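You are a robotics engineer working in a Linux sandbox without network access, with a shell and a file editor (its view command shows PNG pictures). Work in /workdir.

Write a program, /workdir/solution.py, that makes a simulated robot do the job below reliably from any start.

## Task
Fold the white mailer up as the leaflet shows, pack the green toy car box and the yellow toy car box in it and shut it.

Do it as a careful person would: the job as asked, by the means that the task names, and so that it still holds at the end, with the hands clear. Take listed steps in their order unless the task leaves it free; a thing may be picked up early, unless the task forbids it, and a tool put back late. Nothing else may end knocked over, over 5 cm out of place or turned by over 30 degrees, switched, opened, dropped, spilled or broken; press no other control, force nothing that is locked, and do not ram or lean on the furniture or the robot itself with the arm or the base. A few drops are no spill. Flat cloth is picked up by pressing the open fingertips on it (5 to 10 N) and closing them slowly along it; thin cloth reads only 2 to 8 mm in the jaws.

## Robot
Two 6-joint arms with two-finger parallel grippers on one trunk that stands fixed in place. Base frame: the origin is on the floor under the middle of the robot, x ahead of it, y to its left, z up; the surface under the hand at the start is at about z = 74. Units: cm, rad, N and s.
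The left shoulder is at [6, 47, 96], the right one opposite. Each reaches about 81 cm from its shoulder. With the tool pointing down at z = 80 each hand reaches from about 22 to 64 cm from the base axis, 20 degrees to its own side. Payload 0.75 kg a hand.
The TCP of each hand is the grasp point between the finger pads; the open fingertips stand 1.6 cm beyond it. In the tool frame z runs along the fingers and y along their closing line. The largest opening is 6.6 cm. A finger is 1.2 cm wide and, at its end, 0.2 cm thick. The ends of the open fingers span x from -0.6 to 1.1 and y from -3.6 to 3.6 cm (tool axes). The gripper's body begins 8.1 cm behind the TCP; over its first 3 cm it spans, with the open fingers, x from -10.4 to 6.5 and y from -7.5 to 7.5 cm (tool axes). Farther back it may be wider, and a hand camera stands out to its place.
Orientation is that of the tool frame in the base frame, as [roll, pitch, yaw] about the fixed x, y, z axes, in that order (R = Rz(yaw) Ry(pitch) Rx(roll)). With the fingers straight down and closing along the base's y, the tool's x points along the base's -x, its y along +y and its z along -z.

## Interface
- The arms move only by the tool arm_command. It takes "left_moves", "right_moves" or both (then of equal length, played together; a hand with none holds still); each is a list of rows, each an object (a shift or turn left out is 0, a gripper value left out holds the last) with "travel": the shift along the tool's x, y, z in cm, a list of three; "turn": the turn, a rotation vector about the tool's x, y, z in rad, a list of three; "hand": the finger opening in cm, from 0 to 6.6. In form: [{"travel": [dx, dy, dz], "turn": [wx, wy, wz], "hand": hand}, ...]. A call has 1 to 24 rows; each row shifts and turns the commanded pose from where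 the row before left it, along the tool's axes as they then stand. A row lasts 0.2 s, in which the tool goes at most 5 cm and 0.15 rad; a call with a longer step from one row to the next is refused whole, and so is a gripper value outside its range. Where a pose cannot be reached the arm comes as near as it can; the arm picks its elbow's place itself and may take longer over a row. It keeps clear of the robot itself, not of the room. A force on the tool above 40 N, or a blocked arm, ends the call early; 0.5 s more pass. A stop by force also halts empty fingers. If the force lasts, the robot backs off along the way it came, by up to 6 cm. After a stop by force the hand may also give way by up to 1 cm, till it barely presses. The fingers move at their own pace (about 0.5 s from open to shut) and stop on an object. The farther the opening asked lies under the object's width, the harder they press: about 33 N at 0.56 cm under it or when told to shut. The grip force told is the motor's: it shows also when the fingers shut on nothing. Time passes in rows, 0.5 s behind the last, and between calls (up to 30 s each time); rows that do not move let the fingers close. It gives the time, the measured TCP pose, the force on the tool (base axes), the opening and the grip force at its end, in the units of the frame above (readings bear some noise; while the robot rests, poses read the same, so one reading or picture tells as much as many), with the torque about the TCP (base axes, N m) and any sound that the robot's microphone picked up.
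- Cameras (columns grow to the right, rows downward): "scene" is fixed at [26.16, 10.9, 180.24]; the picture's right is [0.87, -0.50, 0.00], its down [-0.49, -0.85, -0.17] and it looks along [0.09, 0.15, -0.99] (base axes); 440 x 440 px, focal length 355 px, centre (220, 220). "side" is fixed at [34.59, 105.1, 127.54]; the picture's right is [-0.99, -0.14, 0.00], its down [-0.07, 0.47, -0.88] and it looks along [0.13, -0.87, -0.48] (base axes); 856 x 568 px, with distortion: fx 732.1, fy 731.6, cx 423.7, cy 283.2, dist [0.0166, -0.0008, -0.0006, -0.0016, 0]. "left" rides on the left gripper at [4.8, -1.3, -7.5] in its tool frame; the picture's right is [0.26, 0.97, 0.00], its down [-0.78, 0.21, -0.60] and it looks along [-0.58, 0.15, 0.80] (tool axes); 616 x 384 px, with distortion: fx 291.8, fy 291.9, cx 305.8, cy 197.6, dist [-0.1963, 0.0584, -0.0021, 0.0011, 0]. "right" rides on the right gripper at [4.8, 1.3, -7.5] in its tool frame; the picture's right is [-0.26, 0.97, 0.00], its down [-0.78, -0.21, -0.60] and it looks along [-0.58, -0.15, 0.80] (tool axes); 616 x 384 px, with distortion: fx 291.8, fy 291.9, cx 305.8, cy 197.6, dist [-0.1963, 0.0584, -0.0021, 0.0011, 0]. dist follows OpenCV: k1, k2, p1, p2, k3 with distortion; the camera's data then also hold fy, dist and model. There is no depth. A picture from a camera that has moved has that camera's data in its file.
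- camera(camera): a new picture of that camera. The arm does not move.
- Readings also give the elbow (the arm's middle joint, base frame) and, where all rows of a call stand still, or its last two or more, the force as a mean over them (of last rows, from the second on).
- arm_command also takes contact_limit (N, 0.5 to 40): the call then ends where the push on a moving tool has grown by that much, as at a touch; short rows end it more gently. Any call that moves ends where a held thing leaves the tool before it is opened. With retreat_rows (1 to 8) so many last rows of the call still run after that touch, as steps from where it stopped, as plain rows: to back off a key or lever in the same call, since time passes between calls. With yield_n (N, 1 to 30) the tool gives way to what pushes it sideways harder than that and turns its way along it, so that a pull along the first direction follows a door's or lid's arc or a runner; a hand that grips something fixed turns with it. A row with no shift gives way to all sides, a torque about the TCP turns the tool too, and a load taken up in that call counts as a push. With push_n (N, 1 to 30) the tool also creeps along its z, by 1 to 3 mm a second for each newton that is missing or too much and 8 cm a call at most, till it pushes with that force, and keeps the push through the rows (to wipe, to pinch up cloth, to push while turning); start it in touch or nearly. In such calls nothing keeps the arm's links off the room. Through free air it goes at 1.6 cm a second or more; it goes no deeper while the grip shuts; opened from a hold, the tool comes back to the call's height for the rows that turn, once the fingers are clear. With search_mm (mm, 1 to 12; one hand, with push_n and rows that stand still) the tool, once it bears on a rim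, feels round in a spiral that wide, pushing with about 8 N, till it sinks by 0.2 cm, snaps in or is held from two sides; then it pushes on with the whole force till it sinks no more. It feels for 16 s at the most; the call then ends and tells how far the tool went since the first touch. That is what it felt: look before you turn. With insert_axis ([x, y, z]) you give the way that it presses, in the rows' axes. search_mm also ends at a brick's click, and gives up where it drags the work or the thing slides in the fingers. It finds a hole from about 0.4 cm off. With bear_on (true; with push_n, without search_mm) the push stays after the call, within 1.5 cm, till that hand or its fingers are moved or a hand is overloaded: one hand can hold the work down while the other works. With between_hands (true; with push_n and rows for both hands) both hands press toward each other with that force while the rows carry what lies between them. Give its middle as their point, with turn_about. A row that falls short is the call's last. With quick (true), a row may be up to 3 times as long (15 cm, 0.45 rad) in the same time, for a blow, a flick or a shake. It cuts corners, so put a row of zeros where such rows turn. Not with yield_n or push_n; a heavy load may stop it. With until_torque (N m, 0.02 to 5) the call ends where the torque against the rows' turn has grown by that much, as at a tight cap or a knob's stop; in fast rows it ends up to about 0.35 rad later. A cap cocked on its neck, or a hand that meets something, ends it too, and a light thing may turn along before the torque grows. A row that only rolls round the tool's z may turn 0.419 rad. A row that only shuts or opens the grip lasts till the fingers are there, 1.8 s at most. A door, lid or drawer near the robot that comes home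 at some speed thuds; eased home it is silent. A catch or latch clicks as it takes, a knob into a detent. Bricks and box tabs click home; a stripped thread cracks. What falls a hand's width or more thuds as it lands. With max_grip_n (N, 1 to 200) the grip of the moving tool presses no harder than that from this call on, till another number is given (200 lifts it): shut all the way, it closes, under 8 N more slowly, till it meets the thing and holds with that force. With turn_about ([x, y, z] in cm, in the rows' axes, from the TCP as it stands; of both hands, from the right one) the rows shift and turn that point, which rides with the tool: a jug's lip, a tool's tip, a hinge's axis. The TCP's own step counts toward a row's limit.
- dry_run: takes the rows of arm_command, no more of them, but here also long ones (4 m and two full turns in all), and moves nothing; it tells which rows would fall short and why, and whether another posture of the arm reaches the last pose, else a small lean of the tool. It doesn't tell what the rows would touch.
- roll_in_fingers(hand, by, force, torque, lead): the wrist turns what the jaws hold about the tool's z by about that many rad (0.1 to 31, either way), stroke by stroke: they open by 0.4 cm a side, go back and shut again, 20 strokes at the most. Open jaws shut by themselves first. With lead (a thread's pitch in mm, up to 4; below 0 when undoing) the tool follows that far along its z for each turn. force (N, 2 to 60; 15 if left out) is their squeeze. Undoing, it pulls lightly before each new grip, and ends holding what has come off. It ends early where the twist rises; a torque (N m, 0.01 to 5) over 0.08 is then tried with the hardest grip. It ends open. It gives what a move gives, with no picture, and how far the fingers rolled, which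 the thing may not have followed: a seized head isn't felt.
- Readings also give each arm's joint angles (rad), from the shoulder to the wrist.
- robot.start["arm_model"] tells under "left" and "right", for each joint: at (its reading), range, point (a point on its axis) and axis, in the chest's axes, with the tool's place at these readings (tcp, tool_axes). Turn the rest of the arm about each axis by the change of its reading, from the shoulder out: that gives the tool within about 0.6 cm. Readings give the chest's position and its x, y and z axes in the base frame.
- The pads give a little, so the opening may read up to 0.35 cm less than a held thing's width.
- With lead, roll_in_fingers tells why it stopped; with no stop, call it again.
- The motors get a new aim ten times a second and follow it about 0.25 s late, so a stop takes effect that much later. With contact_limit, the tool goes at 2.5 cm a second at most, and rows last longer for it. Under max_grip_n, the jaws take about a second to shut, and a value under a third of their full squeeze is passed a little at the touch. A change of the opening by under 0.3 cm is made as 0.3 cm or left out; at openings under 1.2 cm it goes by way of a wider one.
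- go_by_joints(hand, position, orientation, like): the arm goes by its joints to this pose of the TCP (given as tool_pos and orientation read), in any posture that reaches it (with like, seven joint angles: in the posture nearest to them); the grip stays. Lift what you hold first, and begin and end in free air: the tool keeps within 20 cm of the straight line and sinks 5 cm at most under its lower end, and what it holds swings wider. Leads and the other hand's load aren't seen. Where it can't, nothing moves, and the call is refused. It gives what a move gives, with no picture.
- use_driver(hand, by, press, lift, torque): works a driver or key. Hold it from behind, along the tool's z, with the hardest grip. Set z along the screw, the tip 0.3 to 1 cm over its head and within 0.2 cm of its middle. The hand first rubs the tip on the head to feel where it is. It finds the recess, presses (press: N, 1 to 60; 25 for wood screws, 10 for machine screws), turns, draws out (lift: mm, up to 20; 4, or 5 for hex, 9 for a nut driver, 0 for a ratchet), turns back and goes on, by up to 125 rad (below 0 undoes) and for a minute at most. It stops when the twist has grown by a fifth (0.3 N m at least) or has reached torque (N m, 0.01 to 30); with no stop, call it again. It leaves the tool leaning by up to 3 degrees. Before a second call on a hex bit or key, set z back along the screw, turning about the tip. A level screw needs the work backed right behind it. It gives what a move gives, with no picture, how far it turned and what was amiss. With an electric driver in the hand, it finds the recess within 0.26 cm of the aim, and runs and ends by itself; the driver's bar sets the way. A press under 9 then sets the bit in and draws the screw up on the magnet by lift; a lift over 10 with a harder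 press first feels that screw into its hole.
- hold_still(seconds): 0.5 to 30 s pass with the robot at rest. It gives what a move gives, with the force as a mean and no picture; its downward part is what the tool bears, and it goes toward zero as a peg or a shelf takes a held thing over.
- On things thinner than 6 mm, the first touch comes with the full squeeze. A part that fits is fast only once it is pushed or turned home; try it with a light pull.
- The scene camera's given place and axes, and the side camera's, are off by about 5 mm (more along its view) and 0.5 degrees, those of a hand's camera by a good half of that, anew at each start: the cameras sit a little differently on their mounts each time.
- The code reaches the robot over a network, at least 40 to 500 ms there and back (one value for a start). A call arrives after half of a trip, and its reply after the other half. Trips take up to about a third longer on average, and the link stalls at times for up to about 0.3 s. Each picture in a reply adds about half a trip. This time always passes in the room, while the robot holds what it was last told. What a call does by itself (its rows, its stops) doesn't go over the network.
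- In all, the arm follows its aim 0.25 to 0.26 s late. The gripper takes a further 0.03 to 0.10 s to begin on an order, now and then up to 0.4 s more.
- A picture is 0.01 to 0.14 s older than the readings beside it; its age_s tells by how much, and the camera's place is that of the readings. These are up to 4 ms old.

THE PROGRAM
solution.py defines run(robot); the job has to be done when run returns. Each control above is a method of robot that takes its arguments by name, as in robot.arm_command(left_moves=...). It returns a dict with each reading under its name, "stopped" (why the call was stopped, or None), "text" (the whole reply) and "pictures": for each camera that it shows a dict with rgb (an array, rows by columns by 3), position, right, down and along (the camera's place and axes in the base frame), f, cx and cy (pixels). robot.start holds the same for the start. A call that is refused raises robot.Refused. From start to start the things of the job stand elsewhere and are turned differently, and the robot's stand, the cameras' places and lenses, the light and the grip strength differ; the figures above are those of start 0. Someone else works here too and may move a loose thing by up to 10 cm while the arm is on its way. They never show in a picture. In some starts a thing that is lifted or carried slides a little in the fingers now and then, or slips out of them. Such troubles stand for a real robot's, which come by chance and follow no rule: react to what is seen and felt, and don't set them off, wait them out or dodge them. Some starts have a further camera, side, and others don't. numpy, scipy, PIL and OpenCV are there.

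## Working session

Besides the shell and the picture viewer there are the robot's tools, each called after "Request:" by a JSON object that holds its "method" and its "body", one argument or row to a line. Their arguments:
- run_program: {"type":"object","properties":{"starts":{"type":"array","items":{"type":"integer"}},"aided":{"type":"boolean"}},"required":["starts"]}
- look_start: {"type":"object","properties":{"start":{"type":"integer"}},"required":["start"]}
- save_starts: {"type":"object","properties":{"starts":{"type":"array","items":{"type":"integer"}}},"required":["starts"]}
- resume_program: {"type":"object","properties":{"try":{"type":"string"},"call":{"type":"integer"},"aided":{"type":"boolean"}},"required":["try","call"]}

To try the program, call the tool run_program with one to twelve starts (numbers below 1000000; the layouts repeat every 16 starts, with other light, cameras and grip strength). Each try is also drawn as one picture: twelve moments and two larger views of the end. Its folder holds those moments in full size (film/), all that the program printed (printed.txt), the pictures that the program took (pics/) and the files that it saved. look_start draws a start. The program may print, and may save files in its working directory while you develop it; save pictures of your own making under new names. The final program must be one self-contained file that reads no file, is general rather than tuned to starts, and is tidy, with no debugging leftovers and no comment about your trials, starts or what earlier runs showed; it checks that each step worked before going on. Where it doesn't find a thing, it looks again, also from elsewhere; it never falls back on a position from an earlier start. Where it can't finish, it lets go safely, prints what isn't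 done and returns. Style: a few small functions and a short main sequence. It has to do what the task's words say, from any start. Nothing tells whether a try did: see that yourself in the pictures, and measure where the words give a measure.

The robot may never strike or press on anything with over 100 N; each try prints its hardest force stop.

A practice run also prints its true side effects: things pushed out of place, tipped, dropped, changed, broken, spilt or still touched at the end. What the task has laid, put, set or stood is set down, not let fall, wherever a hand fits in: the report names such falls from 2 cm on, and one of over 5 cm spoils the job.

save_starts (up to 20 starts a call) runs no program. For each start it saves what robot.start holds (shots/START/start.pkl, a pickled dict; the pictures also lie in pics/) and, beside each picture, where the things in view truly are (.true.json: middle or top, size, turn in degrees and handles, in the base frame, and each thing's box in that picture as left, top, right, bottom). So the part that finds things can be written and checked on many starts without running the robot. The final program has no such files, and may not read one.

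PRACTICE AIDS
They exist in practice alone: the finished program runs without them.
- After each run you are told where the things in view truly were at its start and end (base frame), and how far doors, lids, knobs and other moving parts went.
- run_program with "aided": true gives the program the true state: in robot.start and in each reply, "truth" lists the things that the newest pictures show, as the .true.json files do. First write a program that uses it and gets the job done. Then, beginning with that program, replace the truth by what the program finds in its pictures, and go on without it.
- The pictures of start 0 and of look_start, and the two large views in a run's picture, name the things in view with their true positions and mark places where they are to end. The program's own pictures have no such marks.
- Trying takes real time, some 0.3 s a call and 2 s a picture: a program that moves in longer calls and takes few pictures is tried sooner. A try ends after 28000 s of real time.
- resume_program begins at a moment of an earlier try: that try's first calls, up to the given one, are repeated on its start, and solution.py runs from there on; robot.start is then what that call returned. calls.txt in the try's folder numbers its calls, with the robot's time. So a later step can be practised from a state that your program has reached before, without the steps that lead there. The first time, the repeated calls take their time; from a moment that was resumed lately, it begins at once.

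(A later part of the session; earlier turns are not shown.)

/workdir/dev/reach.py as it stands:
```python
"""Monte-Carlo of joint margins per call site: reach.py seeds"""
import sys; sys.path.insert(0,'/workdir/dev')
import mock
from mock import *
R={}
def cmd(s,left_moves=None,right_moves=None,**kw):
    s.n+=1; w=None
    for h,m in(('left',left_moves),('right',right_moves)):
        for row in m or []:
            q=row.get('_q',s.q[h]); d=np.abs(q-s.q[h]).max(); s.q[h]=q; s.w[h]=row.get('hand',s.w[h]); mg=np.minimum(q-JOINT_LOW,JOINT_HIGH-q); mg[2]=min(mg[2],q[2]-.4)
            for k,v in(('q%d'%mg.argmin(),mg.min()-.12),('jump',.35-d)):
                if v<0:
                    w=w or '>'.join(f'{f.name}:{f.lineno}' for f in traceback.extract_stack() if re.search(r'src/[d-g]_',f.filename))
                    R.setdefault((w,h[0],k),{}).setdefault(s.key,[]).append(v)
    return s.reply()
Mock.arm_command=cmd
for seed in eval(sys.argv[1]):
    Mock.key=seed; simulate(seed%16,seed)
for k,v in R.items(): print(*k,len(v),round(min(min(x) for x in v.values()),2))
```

```bash
cd /workdir && cat src/f_pack.py src/g_lid.py src/h_main.py
```

```text
# ---------------------------------------------------------------- the toy car boxes

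CAR_GRIP, CAR_HOLD = 8.0, 0.6                           # squeeze, and the fingertips' height over its bottom
PACKING_LEAN = 18                                       # keeps the hand clear of the upright lid


class Grasp(namedtuple("Grasp", "x y heading lean")):
    """Jaws across a toy car box: the hand's camera is toward `heading`, and the hand leans away from it."""

    def pose(self, height, grip=None):
        return Frame(self.x, self.y, self.heading).pose(height * Z, down(self.lean, 180), X, grip)

    def twist(self, arm):
        """The heading from 0 to 360 degrees, counted from where the wrist's range ends."""
        x, y = np.array(self[:2]) - (arm.mirror @ SHOULDER)[:2]
        return (self.heading - np.degrees(np.arctan2(y, x))) % 360

    def twisted(self, arm, twist):
        return self._replace(heading=self.heading + twist - self.twist(arm))


def choose_grasp(arm, place):
    """A way to take a toy car box that the arm reaches: if it can be, the one in which it is packed; or None."""
    for lean in (PACKING_LEAN, -18, 34, -34):
        for grasp in sorted((Grasp(*place[:2], place[2] + a, lean) for a in (0, 180)), key=lambda g: -arm.side * g.twist(arm)):
            poses = [grasp.pose(height) for height in (CAR_HOLD, 3.5, 9)]
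            joints = [arm.joints_for(pose, POSTURE) for pose in poses]
            if all(within_reach(q, 0.12) and q[2] > 0.5 and q[4] > 0.2 for q in joints) and all(map(clear_of_platform, poses)):
                return grasp
    return None


def draw_nearer(rig, arm, place):
    """Slide a toy car box toward the middle of the arm's reach, with shut fingers resting on it."""
    x, y = place[:2] - (arm.mirror @ SHOULDER)[:2]
    frame, lean = Frame(*place[:2], np.degrees(np.arctan2(y, x))), ramp(np.hypot(x, y), [40, 62], [0, 35])
    top, shift = frame.pose(CAR[2] * Z, down(lean, 180), -X), 8 * unit((arm.home - frame.origin) * [1, 1, 0])
    rig.travel({arm: top._replace(tip=top.tip + Z)}, clear=8)
    way = [(0, -6 * Z), (shift, shift / 4 - 6 * Z), (shift, None), (shift + 7 * Z, None)]
    rig.move({arm: [top._replace(tip=top.tip + step, force=force) for step, force in way]}, speed=4)


def spot_car(rig, colour):
    """Look for a toy car box from above, then with the hands' cameras from several places."""
    for u in (None, 31, 14, 22):
        if u:
            rig.travel({arm: Pose(arm.home + 10 * Z, arm.goal.R) for arm in rig.arms})
            stand_clear(rig, u, [Y])
        for arm in (None, *rig.arms):
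            place = find_car(rig.look(arm), colour)
            if place is not None:
                return place
    raise Failure(f"the {colour} toy car box was not found")


def nearer_arm(rig, place):
    return rig.left if place[1] > WORK[1] else rig.right


def holds_car(arm):
    return abs(arm.width - CAR[1] + 0.1) < 0.45 and arm.squeeze > 2


def pick_car(rig, arm, colour, place):
    """Take a toy car box, looking at it again just before the fingers go down; gives the grasp."""
    for clear in (9, 3.5, 3.5, 3.5, 3.5):
        grasp = choose_grasp(arm, place)
        if grasp is None:
            draw_nearer(rig, arm, place)
            break
        rig.travel({arm: grasp.pose(3.5, OPEN)}, clear)
        place = find_car(rig.look(arm), colour)
        if place is None:
            break
        askew = (place[2] - grasp.heading + 90) % 180 - 90
        if np.linalg.norm(place[:2] - grasp[:2]) > 0.8 or abs(askew) > 5:
            continue
        grasp = Grasp(*place[:2], grasp.heading + askew, grasp.lean)
        rig.move({arm: [grasp.pose(2.5), grasp.pose(CAR_HOLD)]}, speed=5)
        rig.settle({arm: grasp.pose(CAR_HOLD)}, 0.2)
        rig.grip(arm, 0, CAR_GRIP)
        if holds_car(arm):
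            return grasp
        let_go_of_car(rig, arm)
    raise Failure(f"the {colour} toy car box was not picked up")


def let_go_of_car(rig, arm, opening=OPEN):
    rig.grip(arm, opening)
    rig.move({arm: Pose(arm.goal.tip + 3 * Z, arm.goal.R)}, speed=6)


def carry(rig, arm, way, speed):
    rig.move({arm: way}, speed, go_on=lambda: holds_car(arm))
    if not holds_car(arm):
        raise Failure("the toy car box slipped out of the fingers")


def carry_low(rig, arm, start, end):
    """Carry a toy car box level and just off the table, making a wide turn in free room beside the mailer."""
    first, last = start.twist(arm), end.twist(arm)
    via = Grasp(38.5, WORK[1] - 29 * arm.side, 0, start.lean)
    stages = [start, via.twisted(arm, first), via.twisted(arm, last), end] if abs(last - first) > 50 else [start, end]
    carry(rig, arm, start.pose(2.5), 5)
    carry(rig, arm, [Grasp(*row[:2], 0, start.lean).twisted(arm, row[2]).pose(2.5) for a, b in zip(stages, stages[1:])
                     for row in np.linspace([*a[:2], a.twist(arm)], [*b[:2], b.twist(arm)], 4)[1:]], 10)


def set_down(rig, arm, grasp, floor, opening=OPEN):
    rig.move({arm: grasp.pose(floor + CAR_HOLD + 1)}, speed=5)
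    rig.move({arm: grasp.pose(floor + CAR_HOLD - 0.1)._replace(force=-Z)}, speed=2)
    let_go_of_car(rig, arm, opening)


def put_aside(rig, arm, grasp):
    """Lay the held toy car box where it is out of the way and easy to take again."""
    aside = Grasp(51, WORK[1] - 30 * arm.side, 180 * (grasp.lean < 0) - 10 * arm.side, grasp.lean)
    carry_low(rig, arm, grasp, aside)
    set_down(rig, arm, aside, 0)
    rig.move({arm: aside.pose(16)})


def note_if_packed(mailer, colour, place):
    if place is not None and (np.abs(mailer.frame.local(np.r_[place[:2], TABLE])[:2]) < [7.5, 4.5]).all():
        mailer.contents.add(colour)


def pack_car(mailer, colour):
    """Lay a toy car box in its own half of the mailer, allowing for where it sits in the fingers."""
    rig, frame, place = mailer.rig, mailer.frame, spot_car(mailer.rig, colour)
    note_if_packed(mailer, colour, place)
    if colour in mailer.contents:
        return
    arm = nearer_arm(rig, place)
    half = arm.side * (-1 if colour == "green" else 1)
    at = lambda u, v: Grasp(*frame.seen_by(arm)([u, v, 0])[:2], frame.place[2] + 90, PACKING_LEAN)
    over = [at(u, v).pose(8.5) for u, v in ((15, -1), (6, -0.3), (2.55 * half, 0.3))]
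    grasp = pick_car(rig, arm, colour, place)
    if grasp.lean != PACKING_LEAN:
        return put_aside(rig, arm, grasp)
    carry_low(rig, arm, grasp, at(18, -2))
    mailer.confirm()
    carry(rig, arm, over, 10)
    rig.settle({arm: over[-1]})
    seen = find_car(rig.look(arm), colour, arm.now.tip[2] - TABLE - CAR_HOLD)
    ahead = np.inf if seen is None else (np.r_[seen[:2], 0] - arm.now.tip) @ frame.axes[:, 1]
    if abs(ahead) > 1.5:
        carry(rig, arm, over[1::-1] + [at(24, -2).pose(8.5)], 10)
        return set_down(rig, arm, at(24, -2), 0)
    set_down(rig, arm, at(2.55 * half, 0.45 - ahead), CARD, 4.7)
    rig.move({arm: at(2.55 * half, 0).pose(9, 5)}, speed=10)
    note_if_packed(mailer, colour, find_car(rig.look(arm), colour, CARD))
    rig.move({arm: at(17, -2).pose(12)}, speed=10)


# ---------------------------------------------------------------- shutting

LID = Crease(np.array([0, 5.4, 6.24]), Z, -Y, 15.4)


def fold_wing(mailer, arm, other, angle=160):
    """Sweep a wing in while the other hand holds the lid."""
    rig, side = mailer.rig, mailer.frame.seen_by(arm)
    wing = Crease(np.array([7.7, 5.4, 11.8]), X, -Y, 9.5)
    at = lambda point, a, force=None: side.pose(point, down(70, ramp(a, [0, 150], [20, -22])), Z, force=force)
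    path = [at(wing.point(a, 4.2, 0.35), a, wing.resistance(a, 4.2)) for a in steps(-25, angle, 15)]
    rig.travel({arm: at([19, 10, 13], 0)}, clear=12)
    take_lid(mailer, other)
    rig.move({arm: [at(wing.point(-30, 5), 0)] + path}, speed=6)
    rig.insist(arm, path[-1])
    rig.move({arm: path[-2:-8:-1] + [at([16, 0, 12], 80)]}, speed=8)


def tuck_crease(lid):
    return Crease(LID.point(lid, 10.4), LID.along(lid), LID.along(lid + 90), 14.5)


class Backstop(Holder):
    """A fingertip behind the back wall, so that the mailer cannot slide away."""

    def __init__(self, mailer, arm):
        self.rig, self.frame, self.arm = mailer.rig, mailer.frame, arm
        self.pose = self.at(0, 6.0)._replace(force=np.zeros(3))
        self.rig.travel({arm: self.at(13, 10)}, clear=8, before_descent=mailer.confirm)
        self.rig.move({arm: [self.at(3, 8), self.at(0, 6.5)]}, speed=8)
        self.rig.settle({arm: self.pose})

    def at(self, u, v):
        return self.frame.seen_by(self.arm).pose([u, v, 4.6], down(55, 30), Z - 0.3 * Y)

    def leave(self):
        self.rig.move({self.arm: [self.at(2, 8.5), self.at(15, 11)]})


def crease_tuck(rig, arm, stop, angle=104):
    """Take the tuck flap by its side and bend it forward."""
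    side = stop.frame.seen_by(arm)

    def at(t, u=5.6, grip=None, force=None):
        flap = tuck_crease(t / 8)
        return side.pose(flap.point(t, 3.0) + u * X, -np.sin(1.25) * X - np.cos(1.25) * flap.along(t), flap.along(t), grip, None, force)

    rig.travel({arm: at(0, 12, 4)}, clear=17)
    rig.move({arm: [at(0), at(0, grip=1.5)]}, speed=6)
    rig.grip(arm, 0)
    stop.against(arm, [at(t, force=t / 80 * Y - 2 * Z) for t in steps(0, angle)], speed=6)
    stop.against(arm, [at(t) for t in steps(angle, 58)], speed=6)
    rig.grip(arm, 2.5)
    rig.move({arm: at(58, 13)})


def shut_lid(rig, arm, stop, lid, tuck):
    """One fingertip folds the tuck flap on while the other backs the lid; together they carry it behind the front wall."""
    side = stop.frame.seen_by(arm)

    def jaws(point, tilt, grip, force=None, finger=-Y):
        return side.pose(point + 0.5 * X, turn(X, tilt) @ down(ramp(point[2], [9, 13.5, 18], [5, 28, 45])), X, grip, finger, force)

    def pushing(lid, tuck, grip, tilt):
        flap = tuck_crease(lid)
        return jaws(flap.point(tuck, 4, 0.35), tilt, grip, flap.resistance(tuck, 4))

    def astride(lid, tuck, reach=3.6):
        a, b = tuck_crease(lid).point(tuck, reach, 0.2), LID.point(lid, 6.6, 0.2)
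        tilt = np.degrees(np.arctan2(b[2] - a[2], b[1] - a[1]))
        return jaws(a, tilt, np.linalg.norm(a - b), 2.5 * LID.along(lid + tuck + 90) + 2 * LID.along(lid + 90))

    later = lambda upright, half_shut: ramp(lid, [3, 55], [upright, half_shut])
    over, tilt = tuck_crease(lid).point(tuck, 4, later(1.5, 2.5)), later(0, 14)
    rig.travel({arm: jaws(over + 12 * X, tilt, OPEN)}, clear=17)
    rig.move({arm: jaws(over, tilt, OPEN)})
    path = [pushing(lid + 1, tuck + 2, OPEN, tilt), pushing(later(14, 59), 68, OPEN, tilt),
            pushing(later(17, 54), 85, OPEN, tilt - 3), pushing(later(18, 46), 98, 5.8, tilt - 6)]
    path += [astride(a, ramp(a, [24, 45], [110, 120]), ramp(a, [22, 56], [3.9, 3.4])) for a in steps(later(14, 38), 58)]
    stop.against(arm, path, speed=8)
    stop.against(arm, [astride(64, 116, 3.1), astride(70, 108, 2.8)], speed=3)
    press = lambda lid, tilt, force: jaws(LID.point(lid, 6.6, 0.2), tilt, 5.2, force * LID.along(lid + 90), Y)
    stop.against(arm, [press(71, 25, 2)._replace(grip=4.8), press(73, 10, 2), press(80, -5, 3), press(90, -14, 4)], speed=3)
    rig.move({arm: press(90, -14, 12)})
    rig.move({arm: [press(90, -14, 2), press(60, -10, 0)]}, speed=4)
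    stop.leave()
    rig.move({arm: jaws(np.array([17, -5, 12]), 0, OPEN)})


# ---------------------------------------------------------------- the steps

# `act` gets the number of earlier attempts; `check` looks whether the step is done.
Step = namedtuple("Step", "name act check attempts", defaults=(4,))
ENDS = {"front": -1, "back": 1}
SIDE_PARTS = "outer wall", "wall top", "inner wall"


def sweep(name, low, high, step):
    return [{name: angle} for angle in range(low, high + 1, step)]


WALLS = sweep("back wall", 51, 99, 3), sweep("front wall", 52, 104, 4)


def centre(mailer, place, slack):
    """Bring the mailer back to where the next step can reach it."""
    for _ in range(4):
        if mailer.lies_at(place, slack):
            return
        if max(mailer.angle("left outer wall"), mailer.angle("right outer wall")) < 10:
            drag_blank(mailer, place)
        else:
            arm = nearer_arm(mailer.rig, mailer.place + 5 * Y)
            take_lid(mailer, arm)
            leave_lid(mailer, arm, place)
        mailer.inspect({}, *WALLS if mailer.angle("back wall") >= 50 else ())
    raise Failure("the mailer could not be brought back within reach")


def survey_step(mailer, poses, sightings):
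    def act(_):
        mailer.locate()
        calibrate(mailer.rig, mailer, poses, sightings)
        surveyed.append(poses)

    surveyed = []
    return Step("find the mailer and check the arms against it", act, lambda: bool(surveyed), 2)


def parking_step(rig, colour):
    in_the_way = lambda place: abs(place[1] - WORK[1]) < 27

    def act(_):
        place = spot_car(rig, colour)
        if in_the_way(place):
            arm = nearer_arm(rig, place)
            put_aside(rig, arm, pick_car(rig, arm, colour, place))

    return Step(f"move the {colour} toy car box out of the way", act, lambda: not in_the_way(spot_car(rig, colour)), 6)


def fetching_step(mailer):
    def check():
        mailer.locate()
        return mailer.lies_at(WORK, [0.7, 1.5, 2.5])

    def act(attempt):
        if attempt or not check():
            drag_blank(mailer, WORK)

    return Step("bring the mailer within reach of both arms", act, check, 8)


def wall_step(mailer, end, fold, *scans):
    def act(attempt):
        centre(mailer, WORK + [0.3, 0, 0], [1.3, 2, 4])
        fold(mailer, attempt)

    def check():
        mailer.inspect({f"{end} wall": 82}, sweep(f"{end} wall", 0, 105, 3), *scans)
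        return mailer.angle(f"{end} wall") > 64

    return Step(f"fold the {end} wall up", act, check)


def ears_step(mailer, arm, other):
    ears = {f"{arm.name} {end} ear": sign for end, sign in ENDS.items()}

    def act(_):
        centre(mailer, *STANDING)
        holder = hold_inside(mailer, other)
        for name, end in ears.items():
            if mailer.angle(name) < 78:
                fold_ear(mailer.rig, arm, holder, end)
        holder.leave()

    def check():
        mailer.inspect(dict.fromkeys(ears, 93), *WALLS, *(sweep(name, -35, 115, 5) for name in ears))
        return min(map(mailer.angle, ears)) >= 78

    return Step(f"fold the {arm.name} ears in", act, check)


def standing_step(mailer):
    rig = mailer.rig

    def act(attempt):
        centre(mailer, *STANDING)
        holder = hold_inside(mailer, rig.right)
        stand_front_wall(rig, rig.left, holder, mailer.angle("front wall"), attempt)
        holder.leave()

    def check():
        mailer.inspect({}, *WALLS)
        return mailer.angle("front wall") > 79

    return Step("stand the front wall upright", act, check)


def side_step(mailer, arm, other):
    rig, parts = mailer.rig, [f"{arm.name} {part}" for part in SIDE_PARTS]

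    def act(attempt):
        centre(mailer, *STANDING)
        holder, side = hold_inside(mailer, other), mailer.frame.seen_by(arm)
        if sum(map(mailer.angle, parts)) < 35:
            raise_side(rig, arm, holder, attempt)
        roll_side(rig, arm, holder)
        holder.leave()
        take_lid(mailer, other, look=False)
        press_side(rig, arm, side, close_side(rig, arm, side))
        leave_lid(mailer, other, WORK)

    def check():
        shapes = [(90, 90, 90)] + [(outer, roll / 2, roll / 2) for outer in range(0, 76, 15) for roll in range(0, 121, 20)]
        mailer.inspect(dict.fromkeys(parts, 90), [dict(zip(parts, shape)) for shape in shapes], *WALLS)
        return min(map(mailer.angle, parts)) > 80

    return Step(f"fold the {arm.name} side wall up and lock it", act, check)


def packing_step(mailer, colour):
    def act(_):
        centre(mailer, WORK, [1.3, 1.5, 3])
        pack_car(mailer, colour)

    def check():
        mailer.inspect()
        return colour in mailer.contents

    return Step(f"pack the {colour} toy car box", act, check, 7)


def wing_step(mailer, arm, other, place):
    name = f"{arm.name} wing"

    def act(attempt):
        centre(mailer, WORK, [1.5, 1.8, 4])
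        fold_wing(mailer, arm, other, 160 + 3 * attempt)
        leave_lid(mailer, other, place)

    def check():
        mailer.inspect({name: 90}, sweep("lid", -12, 12, 3), sweep(name, 0, 120, 4))
        return mailer.angle(name) > 83

    return Step(f"fold the lid's {name} in", act, check)


def shutting_step(mailer):
    rig = mailer.rig

    def act(_):
        if max(mailer.angle("lid"), mailer.angle("tuck")) < 20:
            centre(mailer, SHUTTING, [1.3, 1.5, 3])
        stop = Backstop(mailer, rig.left)
        if max(mailer.angle("lid"), mailer.angle("tuck")) < 20:
            crease_tuck(rig, rig.right, stop)
            mailer.folds.update(lid=3.0, tuck=52.0)
        shut_lid(rig, rig.right, stop, np.clip(mailer.angle("lid"), 0, 60), np.clip(mailer.angle("tuck"), 35, 66))

    def check():
        mailer.inspect({"lid": 90, "tuck": 90}, sweep("lid", -6, 93, 3), sweep("tuck", 0, 110, 5))
        return mailer.angle("lid") > 84

    return Step("shut the lid", act, check)


def plan_job(mailer):
    """The steps in the leaflet's order."""
    rig, sightings = mailer.rig, []
    left, right = rig.arms
    return [
        survey_step(mailer, SURVEY[1:4], sightings),
        *(parking_step(rig, colour) for colour in COLOURS),
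        fetching_step(mailer),
        survey_step(mailer, SURVEY, sightings),
        wall_step(mailer, "front", fold_front_wall, *(sweep(f"{arm.name} front ear", -48, 24, 6) for arm in rig.arms)),
        wall_step(mailer, "back", fold_back_wall, WALLS[1]),
        ears_step(mailer, right, left), ears_step(mailer, left, right),
        standing_step(mailer),
        side_step(mailer, right, left), side_step(mailer, left, right),
        *(packing_step(mailer, colour) for colour in COLOURS),
        wing_step(mailer, left, right, WORK), wing_step(mailer, right, left, SHUTTING),
        shutting_step(mailer),
    ]


def back_off(rig):
    """Let go of whatever the hands hold and draw them back; a toy car box is set down first."""
    for arm in sorted(rig.arms, key=lambda arm: arm.now.tip[2]):
        loaded = holds_car(arm)
        with suppress(Failure):
            if loaded:
                tip, R = arm.now[:2]
                rig.move({arm: Pose(np.r_[tip[:2], TABLE + CAR_HOLD + 0.1], R)}, speed=4)
        with suppress(Failure):
            rig.grip(arm, min(arm.width + 1.5, OPEN) if loaded or arm.width < 0.1 else OPEN)
            tip, R = arm.now[:2]
            rig.move({arm: [Pose(tip - 7 * R[:, 2] + rise * Z, R) for rise in (0.5, 3)]}, speed=8)


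def carry_out(rig, step):
    for attempt in range(step.attempts):
        try:
            step.act(attempt)
        except Failure as trouble:
            print(f"{step.name}: {trouble}")
            back_off(rig)
        if step.check():
            return
    raise Failure(f"no success in {step.attempts} attempts")


def run(robot):
    rig = Rig(robot)
    todo = plan_job(Mailer(rig))
    try:
        while todo:
            carry_out(rig, todo[0])
            todo.pop(0)
        print("The mailer is folded, packed and shut.")
    except Failure as trouble:
        back_off(rig)
        print(f"Stopped: {trouble}. Not done: {'; '.join(step.name for step in todo)}.")
```

```bash
cd /workdir && cat dev/dv.py; nproc; timeout 500 python dev/reach.py 'range(1,25)' 2>&1 | tail -40
```

```text
"""dev helpers on top of src/*.py"""
import sys,os,re,pickle,glob,json,traceback,builtins
for _f in sorted(glob.glob('/workdir/src/[a-y]_*.py')): exec(compile(open(_f).read(),_f,'exec'))
QUIET=[0]; MOCK=[0]
def print(*a,**k):
    if MOCK[0]: return
    if QUIET[0]:
        with open('dev.txt','a') as o: builtins.print(*a,**k,file=o)
    else: builtins.print(*a,**k)
np.set_printoptions(precision=2,suppress=True,linewidth=200)
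def site(frames=None): return '>'.join(f'{f.name}:{f.lineno}' for f in frames or traceback.extract_stack() if re.search(r'src/[d-g]_',f.filename))
def tfolds(T):
    if isinstance(T,list): T={t['name'].replace('white mailer ',''):t for t in T}
    K={k.replace('lid wing','wing').replace('tuck flap','tuck'):t['now'] for k,t in T.items() if 'now' in t}
    if 'white mailer' in T and 'yaw' in T['white mailer']:
        v=turn(Z,T['white mailer']['yaw'])[:,1]
        def ang(k,out):
            a=np.array(T[k]['axis']); a=a*(1 if abs(a[2])>.3 and a[2]>0 or abs(a[2])<=.3 and a@v*out*(1 if T[k]['pivot'][2]<76 and (np.array(T[k]['pivot'])-T['white mailer']['centre'])@v*out>5.4 else -1)>0 else -1)
            return float(np.degrees(np.arctan2(a[2],a@v*out)))
        for h in('left','right'):
            for e,out in(('front',-1),('back',1)):
                if f'{h} {e} ear' in T and f'{e} wall' not in K: K[f'{e} wall']=ang(f'{h} {e} ear',out)
        for h in('left','right'):
            if f'{h} lid wing' in T and 'lid' not in K and 'back wall' in K: K['lid']=(ang(f'{h} lid wing',1)-K['back wall']+90)%360-90
    return K
class Counter:
    def __init__(s,robot): s.r=robot; s.n=0; s.K={}; s.T={}; s.start=robot.start; s.Refused=robot.Refused; s.m=None
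    def __getattr__(s,k):
        f=getattr(s.r,k)
        def g(**kw):
            r=f(**kw); s.n+=1
            if MOCK[0]: return r
            if 'truth' in r and r.get('pictures'):
                s.truth=r['truth']; s.K.update(tfolds(s.truth)); s.T.update({t['name'].replace('white mailer ',''):t for t in s.truth})
            with open('log.pkl','ab') as o: pickle.dump(dict(n=s.n,kind=k,kw=kw,r={a:b for a,b in r.items() if a!='pictures'},site=site(),place=s.m.place,K=dict(s.K),arms={a.name:(a.offset,a.aimed,a.push) for a in s.m.rig.arms}),o)
            extra=[l[:150] for l in r.get('text','').split('\n') if l and not re.match(r'(t:|left_|right_|chest|stops so|left joints|right joints)',l)] if k!='camera' else []
            if extra: print(s.n,'>>',site(),extra)
            return r
        return g
def readlog(run):
    L=[]
    with open(sorted(glob.glob(f'/workdir/runs/{run}*'))[0]+'/log.pkl','rb') as f:
        while True:
            try: L.append(pickle.load(f))
            except EOFError: return L
AB={n:''.join(w[0] for w in n.split())+('g' if 'wing' in n else '') for n in PANELS}
_measure=Mailer.measure
def measure(s,views,expected,scans):
    before=s.place.copy(),dict(s.folds); _measure(s,views,expected,scans); c=s.rig.robot
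    if MOCK[0]: return
    tp=np.array([*c.T['white mailer']['centre'][:2],c.T['white mailer']['yaw']]) if c.T else s.place
    with open('views.pkl','ab') as o: pickle.dump((c.n,[(v.raw,v.R,v.eye,v.hidden) for v in views],expected,scans,before,tp,dict(c.K)),o)
    K=c.K or s.folds; told=s.__dict__.setdefault('told',{}); err=lambda k:s.angle(k)-K[k]; e=(s.place-tp+[0,0,180])%[999,999,360]; e=np.r_[(s.place-tp)[:2],e[2]-180]
    print(c.n,'SEEN',tp.round(1),e.round(1) if np.abs(e/[.5,.5,1.5]).max()>1 else '',' '.join(f"{AB[k]}{a:.0f}"+(f"{err(k):+.0f}" if abs(err(k))>4.5 else '') for k,a in K.items() if abs(a-told.get(k,0))>3 or (any(k in x[0] for x in scans) and abs(err(k))>4.5)))
    told.update(K)
Mailer.measure=measure
_view=View.__init__
def view(s,picture,*a): _view(s,picture,*a); s.raw=picture
View.__init__=view
_flick=flick
def flick(rig,arm,holder,at,crease,width,*a):
    r=_flick(rig,arm,holder,at,crease,width,*a); c=rig.robot
    if c.T:
        c.camera(camera=arm.name); k={6.01:'front wall',4.91:'right back ear',8.81:arm.name+' inner wall'}[width]
        print(c.n,'FLICK',AB[k],round(c.K.get(k,-99)),round(c.K.get(arm.name+' wall top',0)),(r.at-crease.at).round(2))
    return r
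_back=back_off
def back_off(rig):
    print(rig.robot.n,'BACKOFF',site(traceback.extract_tb(sys.exc_info()[2]))); _back(rig)
SHORT='survey1 parkg parky fetch survey2 front back rears lears walls rside lside green yellow lwing rwing shut'.split()
def setup(robot,resume=None):
    c=Counter(robot); QUIET[0]=1; st=None
    if resume:
        st=pickle.load(open(glob.glob(f'/workdir/runs/{resume[0]}*')[0]+f'/state/{resume[1]}.pkl','rb'))
        c.n=st['n']; c.start=st['start']; c.K=st.get('K',{})
    b=Rig(c); m=c.m=Mailer(b); robot.rig=b; robot.m=m
    if st:
        for a in b.arms: a.__dict__.update(st[a.name])
        m.place,m.folds,b.scene_pose,m.contents=st['mailer']
    return b,m
def mark(b,m,name):
    if MOCK[0]: return
    r=b.robot.hold_still(seconds=0.5); [a.read(r) for a in b.arms]; os.makedirs('state',exist_ok=True)
    pickle.dump(dict(n=b.robot.n,start=dict(b.robot.start),K=b.robot.K,mailer=(m.place,m.folds,b.scene_pose,m.contents),left=b.left.__dict__,right=b.right.__dict__),open(f'state/{name}.pkl','wb'))
    print('MARK',name,b.robot.n)
def drive(robot,resume=None,until=None):
    go_on(*setup(robot,resume),resume and resume[1],until)
def go_on(b,m,after,until=None):
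    S=dict(zip(SHORT,plan_job(m)))
    for k in SHORT[SHORT.index(after)+1 if after else 0:]:
        try: carry_out(b,S[k])
        except Failure as e:
            print('FAILED',k,e); builtins.print('FAILED',k,e); back_off(b); return
        mark(b,m,k)
        if k==until: break
def rejoin(robot,resume):
    """state from a mark, arms as they are now"""
    b,m=setup(robot,resume)
    for a in b.arms: a.read(robot.start); a.resync()
    return b,m
def show(b,m,arm,tag,*names):
    c=b.robot; c.camera(camera=arm.name); F=m.frame.seen_by(arm); R=F.axes.T@arm.now.R[:,2]
    print(c.n,tag,F.local(arm.now.tip),f'lean {np.degrees(np.arctan2(-R[0],-R[2])):.0f} w{arm.width:.2f} g{arm.squeeze:.0f} F',(arm.force@F.axes).round(),[round(c.K.get(k,-99),1) for k in names or [f'{arm.name} {p}' for p in SIDE_PARTS]],'clicks',b.clicks)

def _spy(name):
    f=globals()[name]
    def g(rig,arm,*a):
        r=f(rig,arm,*a); c=rig.robot
        if c.T and not MOCK[0]: show(rig,c.m,arm,name,*[f'{arm.name} {p}' for p in SIDE_PARTS],'front wall','back wall')
        return r
    globals()[name]=g
for _n in('raise_side','roll_side','close_side','press_side'): _spy(_n)
2
[3] drawn
[3] drawn
fold_ear:176>against:40 r jump 11 -0.05
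roll_side:258>against:40 r jump 11 -0.06
shut_lid:88>leave:39 l q1 5 -0.06
roll_side:254 r jump 4 -0.04
close_side:265 l jump 5 -0.01
stand_clear:86 r q2 2 -0.02
fold_back_wall:149>against:40 r q5 9 -0.05
fold_back_wall:150 r q5 9 -0.05
fold_back_wall:151>against:40 r q5 9 -0.05
__init__:32 l q1 1 -0.02
__init__:33 l q1 1 -0.01
crease_tuck:53>against:40 l q1 1 -0.01
crease_tuck:54>against:40 l q1 1 -0.01
shut_lid:82>against:40 l q1 1 -0.01
shut_lid:83>against:40 l q1 1 -0.01
shut_lid:85>against:40 l q1 1 -0.01
close_side:265 r jump 3 -0.03
```

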